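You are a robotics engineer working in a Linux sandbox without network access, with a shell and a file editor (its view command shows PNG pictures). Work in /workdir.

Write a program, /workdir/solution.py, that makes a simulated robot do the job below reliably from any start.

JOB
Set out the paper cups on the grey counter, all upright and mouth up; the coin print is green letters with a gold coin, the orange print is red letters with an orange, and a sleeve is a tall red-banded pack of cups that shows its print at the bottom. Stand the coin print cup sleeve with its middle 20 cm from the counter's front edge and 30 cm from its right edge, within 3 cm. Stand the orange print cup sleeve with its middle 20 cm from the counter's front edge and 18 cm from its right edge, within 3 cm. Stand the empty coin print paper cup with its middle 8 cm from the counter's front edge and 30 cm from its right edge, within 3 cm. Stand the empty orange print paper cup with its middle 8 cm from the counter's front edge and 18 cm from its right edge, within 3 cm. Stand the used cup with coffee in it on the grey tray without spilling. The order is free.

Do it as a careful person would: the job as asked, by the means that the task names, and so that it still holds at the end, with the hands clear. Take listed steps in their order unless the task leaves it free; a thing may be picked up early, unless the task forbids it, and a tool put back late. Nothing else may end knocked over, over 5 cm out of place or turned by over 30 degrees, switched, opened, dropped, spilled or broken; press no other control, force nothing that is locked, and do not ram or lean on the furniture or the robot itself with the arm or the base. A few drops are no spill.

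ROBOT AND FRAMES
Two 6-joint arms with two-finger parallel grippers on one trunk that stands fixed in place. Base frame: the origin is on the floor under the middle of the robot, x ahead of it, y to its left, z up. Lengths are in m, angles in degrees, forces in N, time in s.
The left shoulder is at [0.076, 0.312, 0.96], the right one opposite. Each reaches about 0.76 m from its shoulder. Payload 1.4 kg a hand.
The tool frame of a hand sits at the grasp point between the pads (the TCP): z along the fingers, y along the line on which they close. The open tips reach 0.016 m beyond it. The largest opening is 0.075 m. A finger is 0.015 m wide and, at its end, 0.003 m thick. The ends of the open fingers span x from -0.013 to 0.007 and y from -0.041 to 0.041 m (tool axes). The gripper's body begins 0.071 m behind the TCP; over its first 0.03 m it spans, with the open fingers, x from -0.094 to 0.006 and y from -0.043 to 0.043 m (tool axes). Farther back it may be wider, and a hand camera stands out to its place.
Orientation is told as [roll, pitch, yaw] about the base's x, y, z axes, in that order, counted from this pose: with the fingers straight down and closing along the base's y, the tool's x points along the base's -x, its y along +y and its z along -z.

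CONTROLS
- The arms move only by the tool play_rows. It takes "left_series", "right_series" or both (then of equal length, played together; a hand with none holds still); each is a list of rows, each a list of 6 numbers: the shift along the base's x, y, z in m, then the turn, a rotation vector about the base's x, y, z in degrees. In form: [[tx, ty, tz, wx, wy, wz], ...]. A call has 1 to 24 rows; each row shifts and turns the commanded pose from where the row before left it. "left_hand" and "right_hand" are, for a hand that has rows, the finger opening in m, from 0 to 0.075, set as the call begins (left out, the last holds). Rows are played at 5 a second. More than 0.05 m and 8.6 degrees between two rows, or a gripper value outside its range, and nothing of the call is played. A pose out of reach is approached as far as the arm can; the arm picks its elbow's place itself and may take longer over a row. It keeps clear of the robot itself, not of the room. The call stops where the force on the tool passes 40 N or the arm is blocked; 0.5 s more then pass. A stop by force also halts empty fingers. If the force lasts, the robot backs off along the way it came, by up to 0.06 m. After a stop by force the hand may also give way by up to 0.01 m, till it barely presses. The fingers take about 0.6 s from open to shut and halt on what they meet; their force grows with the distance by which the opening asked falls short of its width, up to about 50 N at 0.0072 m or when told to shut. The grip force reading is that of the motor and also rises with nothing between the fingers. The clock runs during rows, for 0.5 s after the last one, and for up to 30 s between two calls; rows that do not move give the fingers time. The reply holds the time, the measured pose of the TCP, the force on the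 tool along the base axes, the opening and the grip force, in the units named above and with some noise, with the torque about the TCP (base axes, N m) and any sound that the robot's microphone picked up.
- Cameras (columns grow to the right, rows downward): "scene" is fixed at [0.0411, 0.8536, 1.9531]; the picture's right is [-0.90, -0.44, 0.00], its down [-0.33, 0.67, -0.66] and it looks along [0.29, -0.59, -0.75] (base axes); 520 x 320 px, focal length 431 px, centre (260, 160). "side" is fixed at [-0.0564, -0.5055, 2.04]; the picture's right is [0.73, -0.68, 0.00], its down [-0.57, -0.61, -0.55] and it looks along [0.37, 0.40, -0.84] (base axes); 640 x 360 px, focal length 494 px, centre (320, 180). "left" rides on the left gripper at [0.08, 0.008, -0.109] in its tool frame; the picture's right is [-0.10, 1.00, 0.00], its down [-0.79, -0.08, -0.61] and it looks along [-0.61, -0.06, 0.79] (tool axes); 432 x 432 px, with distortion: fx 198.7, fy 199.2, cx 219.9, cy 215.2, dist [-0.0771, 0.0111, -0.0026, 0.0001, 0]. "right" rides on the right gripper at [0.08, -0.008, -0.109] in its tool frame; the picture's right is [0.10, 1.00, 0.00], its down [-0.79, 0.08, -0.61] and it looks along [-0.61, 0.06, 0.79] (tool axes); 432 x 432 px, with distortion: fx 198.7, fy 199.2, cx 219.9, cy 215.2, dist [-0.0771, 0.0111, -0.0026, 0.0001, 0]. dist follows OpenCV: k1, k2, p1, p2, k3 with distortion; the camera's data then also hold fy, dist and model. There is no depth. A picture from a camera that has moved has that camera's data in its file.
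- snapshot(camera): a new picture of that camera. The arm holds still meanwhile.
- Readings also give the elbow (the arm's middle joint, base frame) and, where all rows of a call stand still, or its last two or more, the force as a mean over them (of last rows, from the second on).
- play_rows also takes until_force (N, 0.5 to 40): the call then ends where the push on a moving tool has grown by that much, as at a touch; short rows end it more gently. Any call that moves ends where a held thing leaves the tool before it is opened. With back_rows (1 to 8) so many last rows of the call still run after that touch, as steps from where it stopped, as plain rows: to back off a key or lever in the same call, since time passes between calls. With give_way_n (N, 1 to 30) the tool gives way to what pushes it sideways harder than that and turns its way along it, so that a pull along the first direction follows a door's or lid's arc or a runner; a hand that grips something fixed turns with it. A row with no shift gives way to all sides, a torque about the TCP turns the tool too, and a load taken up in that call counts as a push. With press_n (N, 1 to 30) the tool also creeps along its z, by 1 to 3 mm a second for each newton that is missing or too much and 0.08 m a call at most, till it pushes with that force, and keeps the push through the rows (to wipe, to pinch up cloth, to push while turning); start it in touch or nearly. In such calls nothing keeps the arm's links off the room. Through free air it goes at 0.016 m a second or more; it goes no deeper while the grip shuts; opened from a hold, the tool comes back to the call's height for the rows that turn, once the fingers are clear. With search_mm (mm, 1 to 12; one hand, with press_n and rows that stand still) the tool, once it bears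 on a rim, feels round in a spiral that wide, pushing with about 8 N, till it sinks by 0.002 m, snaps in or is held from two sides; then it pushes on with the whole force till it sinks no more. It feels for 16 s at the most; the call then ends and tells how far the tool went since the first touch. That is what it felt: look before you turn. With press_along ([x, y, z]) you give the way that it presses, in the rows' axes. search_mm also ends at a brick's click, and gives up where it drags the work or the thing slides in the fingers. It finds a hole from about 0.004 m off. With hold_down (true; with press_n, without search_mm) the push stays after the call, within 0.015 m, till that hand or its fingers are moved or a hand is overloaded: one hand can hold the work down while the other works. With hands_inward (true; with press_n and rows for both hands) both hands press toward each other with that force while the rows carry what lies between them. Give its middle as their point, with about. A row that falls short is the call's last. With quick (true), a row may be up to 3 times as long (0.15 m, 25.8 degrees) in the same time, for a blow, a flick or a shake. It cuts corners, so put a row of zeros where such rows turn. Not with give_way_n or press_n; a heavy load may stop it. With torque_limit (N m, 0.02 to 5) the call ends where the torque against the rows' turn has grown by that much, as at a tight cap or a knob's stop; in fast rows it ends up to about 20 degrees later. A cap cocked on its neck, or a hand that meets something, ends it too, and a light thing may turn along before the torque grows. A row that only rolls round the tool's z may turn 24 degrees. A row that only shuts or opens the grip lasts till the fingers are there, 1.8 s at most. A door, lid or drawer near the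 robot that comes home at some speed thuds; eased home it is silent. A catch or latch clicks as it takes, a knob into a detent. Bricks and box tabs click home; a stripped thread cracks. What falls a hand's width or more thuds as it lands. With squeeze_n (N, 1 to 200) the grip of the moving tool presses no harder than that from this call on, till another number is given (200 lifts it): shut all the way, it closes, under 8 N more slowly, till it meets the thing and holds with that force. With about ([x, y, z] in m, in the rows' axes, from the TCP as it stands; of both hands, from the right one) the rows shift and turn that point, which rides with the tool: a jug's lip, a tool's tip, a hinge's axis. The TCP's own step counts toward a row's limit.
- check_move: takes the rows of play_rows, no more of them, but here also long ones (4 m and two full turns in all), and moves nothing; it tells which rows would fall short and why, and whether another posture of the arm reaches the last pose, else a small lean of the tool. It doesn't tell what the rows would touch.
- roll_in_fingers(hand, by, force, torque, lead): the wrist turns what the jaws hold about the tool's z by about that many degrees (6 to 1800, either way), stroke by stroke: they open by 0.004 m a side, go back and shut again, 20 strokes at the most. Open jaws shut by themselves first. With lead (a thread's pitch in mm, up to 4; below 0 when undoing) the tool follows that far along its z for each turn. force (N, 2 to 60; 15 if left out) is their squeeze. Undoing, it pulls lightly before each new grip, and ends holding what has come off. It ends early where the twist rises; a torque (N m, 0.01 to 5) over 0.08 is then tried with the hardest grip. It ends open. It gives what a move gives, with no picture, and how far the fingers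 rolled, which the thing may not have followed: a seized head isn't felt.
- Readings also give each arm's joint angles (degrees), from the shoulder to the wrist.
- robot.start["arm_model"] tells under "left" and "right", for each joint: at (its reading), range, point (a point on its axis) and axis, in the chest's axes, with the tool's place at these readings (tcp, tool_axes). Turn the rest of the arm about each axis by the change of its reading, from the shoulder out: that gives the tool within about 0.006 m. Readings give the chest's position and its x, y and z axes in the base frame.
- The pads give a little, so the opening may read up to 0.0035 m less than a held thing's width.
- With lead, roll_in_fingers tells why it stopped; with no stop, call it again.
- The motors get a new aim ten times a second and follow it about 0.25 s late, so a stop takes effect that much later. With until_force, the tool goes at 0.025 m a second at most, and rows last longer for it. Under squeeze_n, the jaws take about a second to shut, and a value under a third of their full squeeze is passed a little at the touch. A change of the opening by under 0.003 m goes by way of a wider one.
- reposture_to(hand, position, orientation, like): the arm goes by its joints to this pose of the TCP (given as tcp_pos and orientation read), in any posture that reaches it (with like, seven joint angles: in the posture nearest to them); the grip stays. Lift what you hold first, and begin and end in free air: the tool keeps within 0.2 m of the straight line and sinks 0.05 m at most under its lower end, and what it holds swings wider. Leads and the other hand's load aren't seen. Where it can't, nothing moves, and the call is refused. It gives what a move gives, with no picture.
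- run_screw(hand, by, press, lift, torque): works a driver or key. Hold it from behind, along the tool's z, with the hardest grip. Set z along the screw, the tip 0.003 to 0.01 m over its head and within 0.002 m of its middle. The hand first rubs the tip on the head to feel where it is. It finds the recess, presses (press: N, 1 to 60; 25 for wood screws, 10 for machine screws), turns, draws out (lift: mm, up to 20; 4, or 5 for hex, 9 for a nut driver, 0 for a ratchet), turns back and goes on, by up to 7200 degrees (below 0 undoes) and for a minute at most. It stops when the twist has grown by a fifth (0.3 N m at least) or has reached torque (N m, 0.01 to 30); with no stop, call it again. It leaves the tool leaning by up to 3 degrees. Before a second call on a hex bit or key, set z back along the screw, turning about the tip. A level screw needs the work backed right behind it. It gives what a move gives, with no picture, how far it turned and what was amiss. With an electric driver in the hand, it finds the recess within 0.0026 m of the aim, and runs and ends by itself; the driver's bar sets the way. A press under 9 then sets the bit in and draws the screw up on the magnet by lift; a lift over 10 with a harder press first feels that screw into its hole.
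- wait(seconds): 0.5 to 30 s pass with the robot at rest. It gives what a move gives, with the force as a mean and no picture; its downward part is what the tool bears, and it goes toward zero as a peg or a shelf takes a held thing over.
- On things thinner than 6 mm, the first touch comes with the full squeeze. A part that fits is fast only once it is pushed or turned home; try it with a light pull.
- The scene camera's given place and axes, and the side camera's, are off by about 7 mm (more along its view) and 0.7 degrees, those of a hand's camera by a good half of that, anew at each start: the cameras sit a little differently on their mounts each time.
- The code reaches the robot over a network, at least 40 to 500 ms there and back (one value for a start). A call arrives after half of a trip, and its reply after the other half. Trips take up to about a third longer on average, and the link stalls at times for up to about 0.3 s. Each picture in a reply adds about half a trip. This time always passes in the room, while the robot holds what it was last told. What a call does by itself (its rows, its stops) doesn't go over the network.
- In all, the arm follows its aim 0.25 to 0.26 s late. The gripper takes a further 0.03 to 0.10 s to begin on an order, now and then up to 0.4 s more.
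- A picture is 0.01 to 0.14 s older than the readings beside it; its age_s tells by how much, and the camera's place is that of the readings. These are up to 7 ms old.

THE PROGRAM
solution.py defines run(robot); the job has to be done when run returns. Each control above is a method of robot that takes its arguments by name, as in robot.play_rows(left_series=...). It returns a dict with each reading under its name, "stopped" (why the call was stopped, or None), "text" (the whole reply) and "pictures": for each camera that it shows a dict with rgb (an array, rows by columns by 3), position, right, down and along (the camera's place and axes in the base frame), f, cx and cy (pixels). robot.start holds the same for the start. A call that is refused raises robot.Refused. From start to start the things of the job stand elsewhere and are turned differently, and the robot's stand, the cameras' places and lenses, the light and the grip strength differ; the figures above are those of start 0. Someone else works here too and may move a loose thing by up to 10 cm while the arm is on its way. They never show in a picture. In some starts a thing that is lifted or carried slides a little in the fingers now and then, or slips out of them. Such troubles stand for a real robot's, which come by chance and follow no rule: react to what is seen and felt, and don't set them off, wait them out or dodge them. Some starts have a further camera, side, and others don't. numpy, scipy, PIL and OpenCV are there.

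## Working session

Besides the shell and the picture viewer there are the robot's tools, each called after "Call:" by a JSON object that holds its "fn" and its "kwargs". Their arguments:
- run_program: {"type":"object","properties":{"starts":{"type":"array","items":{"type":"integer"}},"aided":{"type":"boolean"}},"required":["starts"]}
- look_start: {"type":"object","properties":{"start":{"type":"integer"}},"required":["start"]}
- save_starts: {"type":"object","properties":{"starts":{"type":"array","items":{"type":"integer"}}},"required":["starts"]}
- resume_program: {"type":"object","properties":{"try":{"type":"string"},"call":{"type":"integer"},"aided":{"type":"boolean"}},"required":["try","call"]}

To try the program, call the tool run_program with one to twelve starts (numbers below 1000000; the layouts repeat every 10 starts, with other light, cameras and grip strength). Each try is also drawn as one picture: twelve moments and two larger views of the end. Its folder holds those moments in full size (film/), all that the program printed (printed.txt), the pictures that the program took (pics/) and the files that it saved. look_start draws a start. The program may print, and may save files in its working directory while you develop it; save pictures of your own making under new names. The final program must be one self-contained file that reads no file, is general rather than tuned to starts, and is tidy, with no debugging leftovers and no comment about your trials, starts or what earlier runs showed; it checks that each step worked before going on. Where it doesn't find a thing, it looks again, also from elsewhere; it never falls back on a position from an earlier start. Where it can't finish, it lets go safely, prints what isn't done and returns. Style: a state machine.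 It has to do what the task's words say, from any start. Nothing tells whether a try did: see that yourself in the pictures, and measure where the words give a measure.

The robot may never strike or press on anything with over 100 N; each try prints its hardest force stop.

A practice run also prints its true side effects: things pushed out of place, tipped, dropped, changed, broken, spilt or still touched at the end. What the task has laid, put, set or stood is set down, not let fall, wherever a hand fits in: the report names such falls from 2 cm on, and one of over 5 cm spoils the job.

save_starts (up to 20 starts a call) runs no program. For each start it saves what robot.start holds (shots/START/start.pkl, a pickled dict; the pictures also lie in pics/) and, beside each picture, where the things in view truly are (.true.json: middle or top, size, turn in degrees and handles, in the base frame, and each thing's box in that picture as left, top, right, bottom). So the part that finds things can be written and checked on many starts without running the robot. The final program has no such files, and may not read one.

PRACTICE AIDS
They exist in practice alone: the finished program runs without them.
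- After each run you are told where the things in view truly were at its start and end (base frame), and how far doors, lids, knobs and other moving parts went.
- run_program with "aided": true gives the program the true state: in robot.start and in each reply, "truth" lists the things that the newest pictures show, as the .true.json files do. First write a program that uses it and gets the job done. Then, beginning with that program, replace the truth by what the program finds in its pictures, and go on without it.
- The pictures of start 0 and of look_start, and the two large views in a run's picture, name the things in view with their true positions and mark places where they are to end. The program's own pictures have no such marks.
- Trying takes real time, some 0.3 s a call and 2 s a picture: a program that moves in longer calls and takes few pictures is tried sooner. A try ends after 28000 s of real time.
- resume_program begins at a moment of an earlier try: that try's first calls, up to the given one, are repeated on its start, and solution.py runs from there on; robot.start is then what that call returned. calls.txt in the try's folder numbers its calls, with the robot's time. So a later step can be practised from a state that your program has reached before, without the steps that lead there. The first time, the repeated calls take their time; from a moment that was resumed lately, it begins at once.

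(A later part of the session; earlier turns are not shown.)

```bash
cd /workdir; ls; cat dev/b.sh; wc -l solution.py dev/p*.py dev/faults.py; cat dev/faults.py
```

```text
__pycache__
dev
pics
runs
shots
solution.py
start0
#!/bin/bash
# b.sh [final | fault names..]  -> builds solution.py (with the dev recorder unless 'final'; faults: survey nudge slip)
cd /workdir/dev && cat p0_head.py p1_kin.py p2_view.py p3_world.py p3b_find.py p4_plan.py p5_arms.py p6_job.py > ../solution.py
if [ "$1" != final ]; then cat rec.py >> ../solution.py; [ -n "$1" ] && { echo "FAULTS = '$*'" >> ../solution.py; cat faults.py >> ../solution.py; }; fi
python3 -m py_compile ../solution.py && wc -l ../solution.py
  1793 solution.py
    33 dev/p0_head.py
    89 dev/p1_kin.py
   229 dev/p2_view.py
   394 dev/p3_world.py
   208 dev/p3b_find.py
   297 dev/p4_plan.py
   109 dev/p5_arms.py
   312 dev/p6_job.py
     4 dev/pic.py
    49 dev/faults.py
  3517 total
# ================= DEV ONLY: fault injection =================
_F = {'plans': 0, 'skip': 0, 'rng': None, 'slip': None, 'secret': False}
def _rng(job):
    if _F['rng'] is None: _F['rng'] = np.random.default_rng(int(job.robot.start['pictures']['scene']['rgb'].sum()) % 99991)
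    return _F['rng']
if 'survey' in FAULTS:
    MOST_SURVEYS = 12
    _ret = Job.retreat
    def _retreat(self):
        _ret(self); log('   FAULT forced survey'); return State.SURVEY
    Job.retreat = _retreat
if 'nudge' in FAULTS:
    _plan, _lk = Job.plan, Job.look
    def _plan2(self):
        st = _plan(self); r = _rng(self); _F['plans'] += 1
        if 'when' not in _F: _F['when'] = set(r.choice([1, 2, 3, 4, 5, 6], 2, replace=False))
        if st is not State.REACH or _F['plans'] not in _F['when']: return st
        move, planner, w = self.move, self.planner, self.world
        for _ in range(60):
            thing = move.thing if r.random() < 0.6 else w.things[r.integers(5)]; old = w.xy(thing)
            new = rounded(old + r.uniform(0.04, 0.1) * level_direction(np.float64(r.uniform(0, 6.283)))[:2]); a = np.array(new)
            if min(np.linalg.norm(a - w.xy(o)) for o in w.things if o is not thing) < 0.095 or w.from_edges(a).min() < 0.05 or -0.04 < w.tray_room(a) < 0.06 or w.from_edges(a)[0] > 0.36 or (w.from_edges(a)[0] > 0.26 and w.from_edges(a)[1] < 0.3): continue
            if any(planner.options(planner.places, thing, new, 0.011)): break
        else: return st
        log('   FAULT nudge', thing.role, old, '->', a, 'target' if thing is move.thing else 'other')
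        self.move = planner.transfer(thing, new, 0.011); s = State.REACH
        while s is not State.PLAN: s = getattr(self, s.name.lower())()
        self.tried.pop(); w.put(thing, old, 0.002); self.move = move; _F['skip'] = int(r.integers(3)); log('   FAULT armed, blind looks', _F['skip'])
        return st
    def _look2(self, *c):
        if _F['skip']: _F['skip'] -= 1; return [], 0.0
        return _lk(self, *c)
    Job.plan, Job.look = _plan2, _look2
if 'slip' in FAULTS:
    _ct, _gr = Job.carry_through, Job.grasp
    def _grasp2(self):
        r = _rng(self); _F['plans'] += 1
        if 'when' not in _F: _F['when'] = set(r.choice([1, 2, 3, 4, 5, 6], 2, replace=False))
        _F['slip'] = int(r.integers(2)) + 1 if _F['plans'] in _F['when'] else None
        return _gr(self)
    def _carry2(self, poses):
        if _F['slip']: _F['slip'] -= 1
        if _F['slip'] != 0: return _ct(self, poses)
        _F['slip'] = None; side = self.move.side; _ct(self, poses[:max(1, len(poses) // 2)])
        log('   FAULT slip', self.move.thing.role); self.arms.open_fingers(side)
        if _rng(self).random() < 0.5:
            log('   FAULT regrip'); self.arms.set_fingers(side, SHUT, squeeze_n=SLEEVE_SQUEEZE if self.move.thing.sleeve else CUP_SQUEEZE)
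        raise Stopped('fault: slipped')
    Job.grasp, Job.carry_through = _grasp2, _carry2
```

Call:
{"fn": "run_program", "kwargs": {"starts": [86,87,88,89,90,91], "aided": true}}

```text
start 86: the program ran to its end; ended at 420 s after 336 calls; force stops 0; side effects: none; picture: runs/037_start86/film.png
truly, at the start (base frame, m): orange print paper cup middle [0.591, 0.28, 0.939], turned -90.0 degrees; tray top [0.603, 0.529, 0.904], turned 2.0 degrees; orange print paper cup middle [0.703, 0.093, 0.939], turned -169.0 degrees; service counter top [0.43, 0.64, 0.9], turned -90.0 degrees; coin print paper cup middle [0.477, 0.264, 0.939], turned -96.0 degrees; coin print cup sleeve middle [0.714, 0.229, 1.002], turned 165.0 degrees; orange print cup sleeve middle [0.675, -0.059, 1.005], turned -6.0 degrees; sorting tray middle [0.603, 0.529, 0.911], turned 2.0 degrees
truly, at the end (base frame, m): orange print paper cup middle [0.511, 0.473, 0.943], turned -90.0 degrees; tray top [0.603, 0.529, 0.904], turned 2.0 degrees; orange print paper cup middle [0.379, 0.05, 0.939], turned -179.0 degrees; service counter top [0.43, 0.64, 0.9], turned -90.0 degrees; coin print paper cup middle [0.38, 0.169, 0.939], turned -96.0 degrees; coin print cup sleeve middle [0.498, 0.17, 1.002], turned 132.0 degrees; orange print cup sleeve middle [0.497, 0.052, 1.005], turned 48.0 degrees
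truly, parts that move: light switch rocker turns from -7 (shut) to 7 (open) degrees: 7 at the start, 7 to 7 on the way, 7 at the end; right stock cupboard door turns from 0 (shut) to 108 (open) degrees: 0 at the start, 0 to 0 on the way, 0 at the end
All five things stand in their places.

start 87: the program ran to its end; ended at 426 s after 357 calls; force stops 0; side effects: none; picture: runs/037_start87/film.png
truly, at the start (base frame, m): orange print paper cup middle [0.604, -0.02, 0.939], turned -90.0 degrees; tray top [0.61, 0.221, 0.904], turned 180.0 degrees; orange print paper cup middle [0.686, -0.166, 0.939], turned -103.0 degrees; service counter top [0.43, 0.34, 0.9], turned -90.0 degrees; coin print paper cup middle [0.452, -0.018, 0.939], turned 77.0 degrees; coin print cup sleeve middle [0.705, -0.063, 1.002], turned 15.0 degrees; orange print cup sleeve middle [0.658, -0.3, 1.005], turned -148.0 degrees; microfibre cloth middle [0.46, 0.569, 0.903], its own corners [[0.295, 0.739, 0.903], [0.293, 0.415, 0.904], [0.616, 0.407, 0.903], [0.618, 0.729, 0.905]], 100% lying open
truly, at the end (base frame, m): orange print paper cup middle [0.594, 0.188, 0.943], turned -111.0 degrees; tray top [0.61, 0.221, 0.904], turned 180.0 degrees; orange print paper cup middle [0.38, -0.247, 0.939], turned -83.0 degrees; service counter top [0.43, 0.34, 0.9], turned -90.0 degrees; coin print paper cup middle [0.382, -0.13, 0.939], turned 77.0 degrees; coin print cup sleeve middle [0.502, -0.125, 1.002], turned 14.0 degrees; orange print cup sleeve middle [0.502, -0.246, 1.005], turned -137.0 degrees; microfibre cloth middle [0.46, 0.569, 0.903], its own corners [[0.295, 0.739, 0.903], [0.293, 0.415, 0.904], [0.616, 0.407, 0.903], [0.618, 0.729,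 0.905]], 100% lying open
truly, parts that move: right stock cupboard door turns from 0 (shut) to 108 (open) degrees: 0 at the start, 0 to 0 on the way, 0 at the end; light switch rocker turns from -7 (shut) to 7 (open) degrees: 7 at the start, 7 to 7 on the way, 7 at the end
All five things stand in their places.

start 88: the program ran to its end; ended at 387 s after 305 calls; force stops 0; side effects: none; picture: runs/037_start88/film.png
truly, at the start (base frame, m): orange print paper cup middle [0.551, -0.011, 0.939], turned 81.0 degrees; tray top [0.523, 0.257, 0.904], turned 3.0 degrees; orange print paper cup middle [0.635, -0.159, 0.939], turned 59.0 degrees; service counter top [0.48, 0.39, 0.9], turned -90.0 degrees; coin print paper cup middle [0.448, -0.01, 0.939], turned 101.0 degrees; coin print cup sleeve middle [0.675, -0.031, 1.002], turned 48.0 degrees; orange print cup sleeve middle [0.607, -0.303, 1.005], turned -96.0 degrees; microfibre cloth middle [0.51, 0.619, 0.903], its own corners [[0.345, 0.789, 0.903], [0.343, 0.465, 0.904], [0.666, 0.457, 0.903], [0.668, 0.779, 0.905]], 100% lying open; sorting tray middle [0.523, 0.257, 0.911], turned 3.0 degrees; right stock cupboard door middle [0.394, -0.134, 0.51], turned to 0.0 degrees (shut 0.0, open 108.0); ink pad middle [0.76, -0.301, 0.908], turned -90.0 degrees
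truly, at the end (base frame, m): orange print paper cup middle [0.528, 0.207, 0.943], turned 80.0 degrees; tray top [0.523, 0.257, 0.904], turned 3.0 degrees; orange print paper cup middle [0.433, -0.198, 0.939], turned 89.0 degrees; service counter top [0.48, 0.39, 0.9], turned -90.0 degrees; coin print paper cup middle [0.428, -0.079, 0.939], turned 100.0 degrees; coin print cup sleeve middle [0.557, -0.083, 1.002], turned 41.0 degrees; orange print cup sleeve middle [0.551, -0.199, 1.005], turned -76.0 degrees; sorting tray middle [0.523, 0.257, 0.911], turned 3.0 degrees
truly, parts that move: right stock cupboard door turns from 0 (shut) to 108 (open) degrees: 0 at the start, 0 to 0 on the way, 0 at the end; light switch rocker turns from -7 (shut) to 7 (open) degrees: 7 at the start, 7 to 7 on the way, 7 at the end
All five things stand in their places.

start 89: the program ran to its end; ended at 506 s after 375 calls; force stops 0; side effects: none; picture: runs/037_start89/film.png
truly, at the start (base frame, m): orange print paper cup middle [0.586, 0.02, 0.939], turned -140.0 degrees; tray top [0.568, 0.264, 0.904], turned -175.0 degrees; orange print paper cup middle [0.66, -0.11, 0.939], turned 108.0 degrees; service counter top [0.48, 0.39, 0.9], turned -90.0 degrees; coin print paper cup middle [0.435, 0.01, 0.939], turned 142.0 degrees; coin print cup sleeve middle [0.703, -0.01, 1.002], turned -90.0 degrees; orange print cup sleeve middle [0.635, -0.26, 1.005], turned 171.0 degrees; microfibre cloth middle [0.51, 0.619, 0.903], its own corners [[0.345, 0.789, 0.903], [0.343, 0.465, 0.904], [0.666, 0.457, 0.903], [0.668, 0.779, 0.905]], 100% lying open; sorting tray middle [0.568, 0.264, 0.911], turned -175.0 degrees; right stock cupboard door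 middle [0.394, -0.134, 0.51], turned to 0.0 degrees (shut 0.0, open 108.0)
truly, at the end (base frame, m): orange print paper cup middle [0.526, 0.213, 0.943], turned -178.0 degrees; tray top [0.568, 0.264, 0.904], turned -175.0 degrees; orange print paper cup middle [0.434, -0.198, 0.939], turned 130.0 degrees; service counter top [0.48, 0.39, 0.9], turned -90.0 degrees; coin print paper cup middle [0.429, -0.081, 0.939], turned 141.0 degrees; coin print cup sleeve middle [0.552, -0.086, 1.002], turned -128.0 degrees; orange print cup sleeve middle [0.55, -0.194, 1.005], turned -174.0 degrees; sorting tray middle [0.568, 0.264, 0.911], turned -175.0 degrees
truly, parts that move: right stock cupboard door turns from 0 (shut) to 108 (open) degrees: 0 at the start, 0 to 0 on the way, 0 at the end; light switch rocker turns from -7 (shut) to 7 (open) degrees: 7 at the start, 7 to 7 on the way, 7 at the end
All five things stand in their places.

start 90: the program ran to its end; ended at 409 s after 294 calls; force stops 0; side effects: sleeve tipped; picture: runs/037_start90/film.png
truly, at the start (base frame, m): orange print paper cup middle [0.53, 0.036, 0.939], turned -141.0 degrees; tray top [0.544, 0.326, 0.904], turned 177.0 degrees; orange print paper cup middle [0.63, -0.131, 0.939], turned 176.0 degrees; service counter top [0.48, 0.44, 0.9], turned -90.0 degrees; coin print paper cup middle [0.394, 0.054, 0.939], turned 0.0 degrees; coin print cup sleeve middle [0.658, -0.005, 1.002], turned -82.0 degrees; orange print cup sleeve middle [0.597, -0.25, 1.005], turned -107.0 degrees; sorting tray middle [0.544, 0.326, 0.911], turned 177.0 degrees; microfibre cloth middle [0.51, 0.669, 0.903], its own corners [[0.345, 0.839, 0.903], [0.343, 0.515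, 0.904], [0.666, 0.507, 0.903], [0.668, 0.829, 0.905]], 100% lying open; right stock cupboard door middle [0.394, -0.084, 0.51], turned to 0.0 degrees (shut 0.0, open 108.0); ink pad middle [0.76, -0.254, 0.908], turned -90.0 degrees
truly, at the end (base frame, m): orange print paper cup middle [0.546, 0.277, 0.943], turned -115.0 degrees; tray top [0.544, 0.326, 0.904], turned 177.0 degrees; orange print paper cup middle [0.43, -0.15, 0.939], turned 168.0 degrees; service counter top [0.48, 0.44, 0.9], turned -90.0 degrees; coin print paper cup middle [0.394, 0.054, 0.939], turned 0.0 degrees; coin print cup sleeve middle [0.677, -0.108, 0.936], turned 42.0 degrees; orange print cup sleeve middle [0.553, -0.147, 1.005], turned -96.0 degrees; sorting tray middle [0.544, 0.326, 0.911], turned 177.0 degrees
truly, parts that move: right stock cupboard door turns from 0 (shut) to 108 (open) degrees: 0 at the start, 0 to 0 on the way, 0 at the end; light switch rocker turns from -7 (shut) to 7 (open) degrees: 7 at the start, 7 to 7 on the way, 7 at the end
Not done: I could not make out two upright sleeves and three upright cups.

start 91: the program ran to its end; ended at 415 s after 359 calls; force stops 0; side effects: none; picture: runs/037_start91/film.png
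truly, at the start (base frame, m): orange print paper cup middle [0.512, 0.03, 0.939], turned -90.0 degrees; tray top [0.689, 0.255, 0.904], turned -4.0 degrees; orange print paper cup middle [0.583, -0.111, 0.939], turned -131.0 degrees; service counter top [0.48, 0.39, 0.9], turned -90.0 degrees; coin print paper cup middle [0.397, 0.037, 0.939], turned 163.0 degrees; coin print cup sleeve middle [0.631, 0.013, 1.002], turned -154.0 degrees; orange print cup sleeve middle [0.579, -0.27, 1.005], turned -43.0 degrees; microfibre cloth middle [0.51, 0.619, 0.903], its own corners [[0.345, 0.789, 0.903], [0.343, 0.465, 0.904], [0.666, 0.457, 0.903], [0.668, 0.779, 0.905]], 100% lying open; sorting tray middle [0.689, 0.255, 0.911], turned -4.0 degrees; left stock cupboard door middle [0.394, 0.314, 0.51], turned to 0.0 degrees (shut 0.0, open 108.0); ink pad middle [0.732, -0.27, 0.908], turned -90.0 degrees; right stock cupboard door middle [0.394, -0.134, 0.51], turned to 0.0 degrees (shut 0.0, open 108.0)
truly, at the end (base frame, m): orange print paper cup middle [0.591, 0.209, 0.943], turned -72.0 degrees; tray top [0.689, 0.255, 0.904], turned -4.0 degrees; orange print paper cup middle [0.43, -0.199, 0.939], turned -69.0 degrees; service counter top [0.48, 0.39, 0.9], turned -90.0 degrees; coin print paper cup middle [0.43, -0.083, 0.939], turned 162.0 degrees; coin print cup sleeve middle [0.552, -0.073, 1.002], turned 154.0 degrees; orange print cup sleeve middle [0.55, -0.2, 1.005], turned -51.0 degrees
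truly, parts that move: left stock cupboard door turns from 0 (shut) to 108 (open) degrees: 0 at the start, 0 to 0 on the way, 0 at the end; right stock cupboard door turns from 0 (shut) to 108 (open) degrees: 0 at the start, 0 to 0 on the way, 0 at the end; light switch rocker turns from -7 (shut) to 7 (open) degrees: 7 at the start, 7 to 7 on the way, 7 at the end
All five things stand in their places.
```

```bash
cd /workdir; ls runs/037_start90; cat runs/037_start90/log.txt | cut -c1-220 | tail -150
```

```text
calls.txt
film
film.png
log.txt
pics
printed.txt
rec.pkl
solution.py
   line l off [1.5 1.1 3.8] [-0.2 -0.5 -0.2] lead [-0.  -0.5 -0.1 -0.6 -0.3 -0.1] w 0.0628 2.0 F [3.1, 2.3, 0.3]
   line l off [0.7 1.7 2.6] [-0.  -0.3  0. ] lead [-0.  -0.5  0.3 -0.8 -0.2 -0.1] w 0.0629 1.9 F [5.6, 3.0, 1.9]
== -> RELEASE t=200.3 call 157 real 352
   width 0.0629 1.9
== -> WITHDRAW t=202.6 call 158 real 355
   width 0.0749 0.1
   line l off [-0.9 -2.2 -2.6] [0.2 0.6 0.4] lead [-0.   0.  -0.4  0.4 -0.2  0.2] w 0.0749 0.1 F [7.6, 0.5, 1.3]
   line l off [-0.9 -0.6 -1.4] [-0.   0.7 -0.1] lead [-0.  -0.2 -0.1 -0.2 -0.2  0.1] w 0.0749 0.1 F [4.0, 0.1, 1.0]
   line l off [ 0.1 -0.8 -0.2] [-0.   0.2  0.2] lead [-0.  -0.2 -0.2 -0.2 -0.3  0.2] w 0.0749 0.1 F [4.9, 1.1, -0.2]
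      weak/shifted orange sleeve q 0.88 sight 0.77 [-1.5  3. ]
      weak/shifted coin sleeve q 0.93 sight 0.83 [ 0. -3.]
      weak/shifted orange sleeve q 0.88 sight 0.77 [-1.5  3. ]
      weak/shifted coin sleeve q 0.93 sight 0.83 [ 0. -3.]
   look #82 left stray [-0.5 -1.5 -1.3] [-0.4  0.2 -0.1] os:0.11/0.86 cs:0.48/0.75 cc:1.00/0.68 oc:0.50/0.64 uc:1.00/0.79 counter:0.15/0.46
   look #83 scene stray [ 0.1  0.  -0. ] [-0. -0.  0.] os:0.77/0.72 cs:0.83/0.73 oc:0.13/0.82 counter:0.16/0.73
      target  miss [-48.4 -24.   11.9]
== -> RETREAT t=207.6 call 163 real 365
   width 0.0749 0.1
== -> PLAN t=212.1 call 164 real 370
   look #84 left stray [-1.5  0.2  0.4] [-0.3 -0.4 -0. ] os:0.93/0.74 cs:1.00/0.74 cc:1.00/0.81 uc:1.00/0.76 counter:0.17/0.86
   look #85 right stray [-1.3 -0.2  2. ] [ 0.4 -0.7  0.1] os:0.86/0.77 cs:1.00/0.74 oc:1.00/0.82 counter:0.84/0.87
   look #86 scene stray [0.3 0.1 0.1] [-0. -0.  0.] os:1.00/0.74 cs:1.00/0.75 cc:1.00/0.80 oc:1.00/0.78 uc:1.00/0.82 counter:0.54/0.83
   margin 0.03
== -> REACH t=212.1 call 167 real 373
     orange sleeve  [ 0.556 -0.152] [0.202 0.181] [0.    1.442] 0.04 err [ 3.4 -4.7] z -0.0 tilt 0
     coin sleeve    [ 0.663 -0.009] [0.309 0.324] [0.593 0.164] 0.00 err [ 4.7 -3.6] z 0.5 tilt 0
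     coin cup       [0.398 0.051] [0.044 0.384] [0.951 0.498] 0.01 err [ 3.6 -3.2] z -0.5 tilt 0
     orange cup     [ 0.433 -0.154] [0.079 0.179] [0.    0.928] 0.02 err [ 3.3 -4.4] z -0.5 tilt 0
     used cup       [0.551 0.275] [0.197 0.608] [0.    1.286] 0.42 err [ 5.1 -2.5] z 3.5 tilt 0
     tray [ 0.55   0.32  -0.035] counter [ 0.354 -0.333  0.001] [array([-0.1,  0.9, -1.7,  5.3, -0.1,  0.6]), array([-0.3,  0.6, -0.6, -5.2,  0.8,  0.9])]
   MOVE coin sleeve left dip 8 head [-30.    7.5] to [ 0.554 -0.033] n 9 cost 13.5
   FAULT nudge coin sleeve [ 0.663 -0.009] -> [ 0.585 -0.007] target
   margin 0.011
   look #87 left stray [-0.3  1.6 -1.8] [0.1 0.1 0. ] os:0.59/0.71 cs:0.97/0.78
   look #88 scene stray [0.2 0.  0.1] [-0. -0.  0.] os:0.41/0.82 cs:1.00/0.76 cc:1.00/0.79 oc:1.00/0.78 uc:1.00/0.84 counter:0.31/0.80
      target err [ 4.5 -3.9] z 0.5 tilt 0 miss [-250.9   83.2  209.6]
   look #89 left stray [ 2.   1.8 -1. ] [-0.2  0.2  0.2] os:0.25/0.74 cs:0.39/0.82
   look #90 scene stray [ 0.1 -0.   0.2] [-0. -0. -0.] os:0.56/0.81 cs:1.00/0.75 cc:1.00/0.79 oc:0.87/0.79 uc:1.00/0.86 counter:0.45/0.82
      target err [ 4.5 -4.1] z 0.5 tilt 0 miss [-73.    3.  201.5]
      leg off [-4.2  1.  -4.1] w 0.0749
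   line l off [-4.1 -1.2 -4.1] [-0.1  0.   0. ] lead [-0.1 -0.3 -0.1  0.1  0.4  0. ] w 0.0749 0.1 F [-3.7, 3.1, 1.1]
== -> APPROACH t=224.7 call 174 real 389
   look #91 left stray [ 0.3  1.3 -2.1] [ 0.  -0.3  0. ] os:0.64/0.73 cs:1.00/0.72 counter:0.12/0.30
   look #92 scene stray [0.1 0.  0. ] [-0. -0.  0.] os:0.22/0.67 cs:0.70/0.79 cc:0.69/0.76 uc:1.00/0.84
      target err [ 4.5 -3.6] z 0.5 tilt 0 miss [-65.2  -2.7   6.6]
   line l off [-0.7  1.   2.6] [-0.   0.   0.2] lead [-0.2 -0.1 -0.1 -0.1  0.3  0.1] w 0.0749 0.1 F [-5.6, 2.3, 0.2]
   look #93 left stray [-0.3 -0.7 -1.1] [ 0.3  0.  -0.1] os:0.56/0.77 cs:0.88/0.76 counter:0.15/0.36
   look #94 scene stray [0.1 0.  0. ] [ 0. -0.  0.] os:0.15/0.76 cs:0.65/0.74 cc:0.74/0.74 uc:1.00/0.84
      target err [ 3.9 -3.6] z 0.5 tilt 0 miss [-39.6  -0.8   3.4]
   line l off [-0.1 -0.6  0.4] [0.2 0.  0.1] lead [-0.1 -0.1 -0.  -0.3  0.2  0. ] w 0.0749 0.0 F [-8.9, 4.4, -0.4]
   line l off [ 0.5  1.5 -0.3] [ 0.  -0.1 -0. ] lead [-0.2 -0.2  0.  -0.2  0.3 -0.1] w 0.0749 0.1 F [-6.0, 2.1, -0.3]
   line l off [ 0.4 -0.8  0.6] [ 0.  -0.1 -0.1] lead [-0.1 -0.2  0.1 -0.2  0.3 -0.1] w 0.0749 0.1 F [-6.1, 3.7, -0.9]
== -> ALIGN t=232.6 call 182 real 401
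   width 0.0749 0.1
   look #95 left stray [ 0.9  1.4 -1.1] [0.4 0.1 0.1] os:0.43/0.75 cs:0.53/0.71 counter:0.17/0.42
   look #96 scene stray [0.2 0.  0.1] [-0. -0.  0.] os:0.07/0.74 cs:0.40/0.82 cc:0.87/0.78 uc:1.00/0.85
      target err [ 3.7 -2.6] z 0.5 tilt 0 miss [0.2 0.8 0.5]
== -> GRASP t=232.6 call 184 real 403
== -> LIFT t=237.1 call 186 real 409
   width 0.0708 16.7
   line l off [-1.7 -1.4 -2.8] [ 0.3  0.6 -0.2] lead [-0.1 -0.3 -0.4 -1.2  0.2 -0.1] w 0.0708 17.1 F [-5.1, 3.1, -3.7]
   look #97 left stray [-0.1  2.  -3.6] [ 0.2  0.2 -0.1] os:0.42/0.78 counter:0.17/0.40
   look #98 scene stray [0.1 0.1 0. ] [ 0. -0.  0.] cc:1.00/0.79 uc:1.00/0.83 counter:0.11/0.87
      target err [ 2.3 -1.4] z 13.5 tilt 1 miss 
   held: moved by [ 1.1  0.8 -0. ] foot z 12.2 clear 0.79
== -> CARRY t=239.9 call 190 real 417
      leg off [-1.   1.  -5.5] w 0.0708
   look #99 left stray [ 1.3 -1.4 -1.5] [0.2 0.2 0.2] os:0.32/0.76
   look #100 scene stray [ 0.2 -0.   0.1] [-0. -0.  0.] cc:1.00/0.77 oc:0.27/0.83 uc:1.00/0.83 counter:0.16/0.87
      target err [ 0.8 -0.6] z 14.5 tilt 1 miss 
   held: moved by [-0.6 -0.4  0.5] foot z 14.9 clear 0.82
== -> CARRY t=243.1 call 193 real 424
      leg off [-0.2 -2.8  0.9] w 0.0708
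   look #101 left stray [-0.2  0.7 -2.1] [ 0.1 -0.2 -0. ] os:0.32/0.74
   look #102 scene stray [-0.1  0.   0.1] [-0.  0. -0.] os:0.11/0.78 cc:0.87/0.84 oc:0.15/0.83 uc:1.00/0.83 counter:0.38/0.78
      target err [ 3.1 -5.1] z 20.5 tilt 1 miss 
   held: moved by [-1.9 -0.5 -0.5] foot z 17.7 clear 0.79
== -> SET_DOWN t=246.2 call 196 real 431
   line l off [ 0.7 -1.  -0.5] [-0.2 -0.1  0.1] lead [-0.  -0.6 -0.3 -1.3  0.3  0.2] w 0.0708 17.0 F [-4.2, 4.8, -2.2]
   line l off [0.3 0.5 1.9] [-0.2 -0.3 -0. ] lead [-0.  -0.4 -0.5 -1.   0.3  0.1] w 0.0708 17.0 F [-0.1, 0.1, 0.5]
== -> RELEASE t=249.7 call 198 real 436
   width 0.0708 17.0
== -> WITHDRAW t=251.7 call 199 real 439
   width 0.0748 0.0
   line l off [-0.6 -0.  -1.9] [ 0.2  0.2 -0. ] lead [-0.1 -0.3  0.1 -0.3  0.2 -0.1] w 0.0748 0.1 F [0.8, -1.6, 1.5]
   line l off [-0.7  0.5  0.6] [ 0.  -0.1 -0.2] lead [-0.1 -0.1 -0.2 -0.   0.3 -0.3] w 0.0748 0.0 F [4.4, -3.9, -1.0]
   line l off [-0.1 -1.1  3.8] [-0.6 -0.3  0.2] lead [-0.  -0.   0.2 -0.4  0.2  0.1] w 0.0748 0.0 F [2.6, -2.7, -0.2]
   look #103 left stray [ 2.3  0.4 -0.5] [ 0.8 -0.7  0. ] os:0.52/0.79 cs:1.00/0.74
   look #104 scene stray [ 0.2 -0.   0. ] [-0. -0.  0.] os:0.23/0.63 cs:0.93/0.79 cc:0.87/0.74 uc:1.00/0.82 counter:0.12/0.69
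      target err [ 4.  -3.7] z 0.5 tilt 0 miss [-38.1 -49.8  17.3]
== -> RETREAT t=258.0 call 204 real 448
   width 0.0748 0.0
== -> PLAN t=263.5 call 205 real 453
   FAULT armed, blind looks 2
      leg off [ 0.6 -0.9 -0.6] w 0.0748
   line l off [ 0.9 -0.5 -0.7] [ 0.3 -0.1 -0.1] lead [ 0.  -0.1 -0.1 -0.2  0.3 -0.1] w 0.0748 0.0 F [-1.5, 0.8, 1.8]
== -> APPROACH t=270.3 call 208 real 460
      weak/shifted coin sleeve q -0.51 sight 1.69 [1.5 0. ]
      weak/shifted coin sleeve q -0.51 sight 1.69 [1.5 0. ]
   look #105 left stray [-0.6  0.8 -1.1] [ 0.   0.5 -0. ] os:0.66/0.78 cs:1.00/0.14 counter:0.14/0.29
   look #106 scene stray [ 0.1  0.  -0. ] [ 0. -0.  0.] os:0.21/0.68 cs:0.69/0.26 cc:0.65/0.76 uc:1.00/0.83
   SHIFT inf
      target err [80.  -5.2] z 0.5 tilt 0 miss [-65.7  -1.2  10.6]
== -> WITHDRAW t=270.3 call 210 real 463
   width 0.0748 0.0
   line l off [-0.  -0.  -0.1] [0.  0.1 0. ] lead [ 0.  -0.1 -0.  -0.3  0.3 -0.1] w 0.0748 0.0 F [-0.5, -0.1, 2.0]
   line l off [-0.   0.  -0.2] [0.  0.1 0. ] lead [ 0.  -0.1 -0.  -0.4  0.3 -0.1] w 0.0748 0.0 F [-1.0, 0.5, 2.3]
   line l off [-0.1  0.1 -0.2] [0.  0.1 0. ] lead [ 0.  -0.1  0.  -0.4  0.3 -0.1] w 0.0748 0.1 F [-1.0, 0.4, 1.6]
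      weak/shifted coin sleeve q -0.52 sight 1.70 [ 1.5 -1.5]
      weak/shifted coin sleeve q -0.52 sight 1.70 [ 1.5 -1.5]
   look #107 left stray [-0.8  0.8 -1.5] [-0.   0.5  0. ] os:0.66/0.77 cs:1.00/0.14 counter:0.14/0.30
   look #108 scene stray [ 0.1  0.1 -0.1] [ 0. -0.  0.] os:0.21/0.69 cs:0.70/0.24 cc:0.68/0.75 uc:1.00/0.85
   SHIFT inf
      target err [-11.7  97.4] z -65.5 tilt 90 miss [-66.6  -1.   10. ]
== -> RETREAT t=273.6 call 215 real 469
   width 0.0748 0.1
== -> PLAN t=279.1 call 216 real 474
      weak/shifted coin sleeve q -0.48 sight 2.83 [ 1.5 -3. ]
      weak/shifted coin sleeve q -0.48 sight 2.83 [ 1.5 -3. ]
   look #109 left stray [-0.1  0.   0.4] [-0.3 -0.3  0. ] os:0.93/0.76 cs:1.00/0.14 cc:1.00/0.80 uc:1.00/0.70 counter:0.12/0.86
   look #110 right stray [ 0.2 -0.3  1.5] [ 0.3 -0.6  0.4] os:0.86/0.76 cs:0.81/0.13 cc:0.13/0.83 oc:1.00/0.81 counter:0.84/0.86
   look #111 scene stray [ 0.1  0.1 -0. ] [ 0. -0.  0.] os:1.00/0.75 cs:1.00/0.25 cc:1.00/0.80 oc:1.00/0.79 uc:1.00/0.82 counter:0.53/0.83
   SHIFT inf
== -> SURVEY t=279.1 call 219 real 478
   discover [(True, array([ 0.554, -0.15 ])), (False, array([0.547, 0.276])), (False, array([0.394, 0.053])), (False, array([ 0.432, -0.156]))]
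   discover [(True, array([ 0.554, -0.151])), (False, array([0.547, 0.276])), (False, array([0.394, 0.055])), (False, array([ 0.432, -0.156]))]
   discover [(True, array([ 0.554, -0.151])), (False, array([ 0.432, -0.153])), (False, array([0.396, 0.053])), (False, array([0.547, 0.276]))]
   survey two upright sleeves and three upright cups 7 ['0.75 0.77 0.80 0.81 0.83', '0.76 0.81 0.74 0.86', '0.75 0.82 0.87', '0.71 0.84 0.77 0.76 0.86', '0.73 0.81 0.77 0.86 0.82', '0.72 0.81 0.83 0.67 0.86', '0.71 0.84 
   discover [(True, array([ 0.554, -0.151])), (False, array([ 0.432, -0.153])), (False, array([0.396, 0.053])), (False, array([0.549, 0.277]))]
   survey two upright sleeves and three upright cups 12 ['0.76 0.77 0.80 0.82 0.83', '0.76 0.81 0.74 0.86', '0.75 0.82 0.87', '0.71 0.84 0.77 0.77 0.86', '0.73 0.81 0.76 0.86 0.82', '0.71 0.80 0.83 0.68 0.86', '0.71 0.84
== -> SURVEY t=312.6 call 244 real 550
   discover [(True, array([ 0.554, -0.148])), (False, array([0.547, 0.276])), (False, array([ 0.432, -0.156])), (False, array([0.394, 0.054]))]
   discover [(True, array([ 0.554, -0.148])), (False, array([0.547, 0.276])), (False, array([ 0.432, -0.156])), (False, array([0.394, 0.054]))]
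   discover [(True, array([ 0.554, -0.151])), (False, array([0.396, 0.053])), (False, array([ 0.432, -0.153])), (False, array([0.547, 0.276]))]
   survey two upright sleeves and three upright cups 7 ['0.75 0.80 0.77 0.81 0.83', '0.76 0.81 0.76 0.86', '0.77 0.80 0.86', '0.71 0.75 0.83 0.78 0.86', '0.75 0.77 0.81 0.85 0.83', '0.70 0.84 0.81 0.70 0.82', '0.70 0.83 
   discover [(True, array([ 0.554, -0.151])), (False, array([0.396, 0.053])), (False, array([ 0.432, -0.153])), (False, array([0.549, 0.277]))]
   survey two upright sleeves and three upright cups 12 ['0.75 0.80 0.77 0.81 0.83', '0.75 0.81 0.76 0.86', '0.77 0.81 0.86', '0.70 0.75 0.84 0.78 0.87', '0.73 0.77 0.81 0.86 0.83', '0.71 0.84 0.81 0.70 0.82', '0.71 0.82
== -> SURVEY t=354.9 call 269 real 625
   discover [(True, array([ 0.554, -0.148])), (False, array([0.548, 0.275])), (False, array([ 0.432, -0.156])), (False, array([0.394, 0.054]))]
   discover [(True, array([ 0.554, -0.148])), (False, array([0.548, 0.275])), (False, array([ 0.432, -0.156])), (False, array([0.394, 0.054]))]
   discover [(True, array([ 0.554, -0.151])), (False, array([ 0.432, -0.153])), (False, array([0.396, 0.053])), (False, array([0.547, 0.276]))]
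   survey two upright sleeves and three upright cups 7 ['0.75 0.78 0.81 0.82 0.83', '0.75 0.83 0.76 0.86', '0.75 0.81 0.87', '0.73 0.83 0.78 0.78 0.87', '0.72 0.80 0.77 0.86 0.82', '0.70 0.81 0.83 0.70 0.86', '0.70 0.84 
   discover [(True, array([ 0.554, -0.151])), (False, array([ 0.432, -0.153])), (False, array([0.396, 0.053])), (False, array([0.549, 0.277]))]
   survey two upright sleeves and three upright cups 12 ['0.75 0.78 0.81 0.82 0.83', '0.75 0.83 0.76 0.86', '0.76 0.81 0.87', '0.72 0.83 0.78 0.77 0.87', '0.72 0.80 0.77 0.86 0.82', '0.71 0.81 0.85 0.69 0.86', '0.70 0.84
== -> END t=398.7 call 294 real 711
                    [ 0.554 -0.151] [0.202 0.181] [0. 0.] 0.00 err [ 1.5 -4.1] z -0.0 tilt 0
                    [ 0.432 -0.154] [0.079 0.178] [0. 0.] 0.00 err [ 1.6 -3.5] z -0.5 tilt 0
                    [0.396 0.051] [0.043 0.383] [0. 0.] 0.00 err [ 1.6 -2.8] z -0.5 tilt 0
                    [0.549 0.276] [0.196 0.608] [0. 0.] 0.00 err [ 2.8 -1.2] z 3.5 tilt 0
     tray [ 0.55   0.32  -0.035] counter [ 0.353 -0.332  0.   ] [array([ 0.2,  1.2, -1.8,  5.4, -0.3,  0.9]), array([-0.3,  0.7, -0.7, -5.2,  0.8,  0.9])]
```

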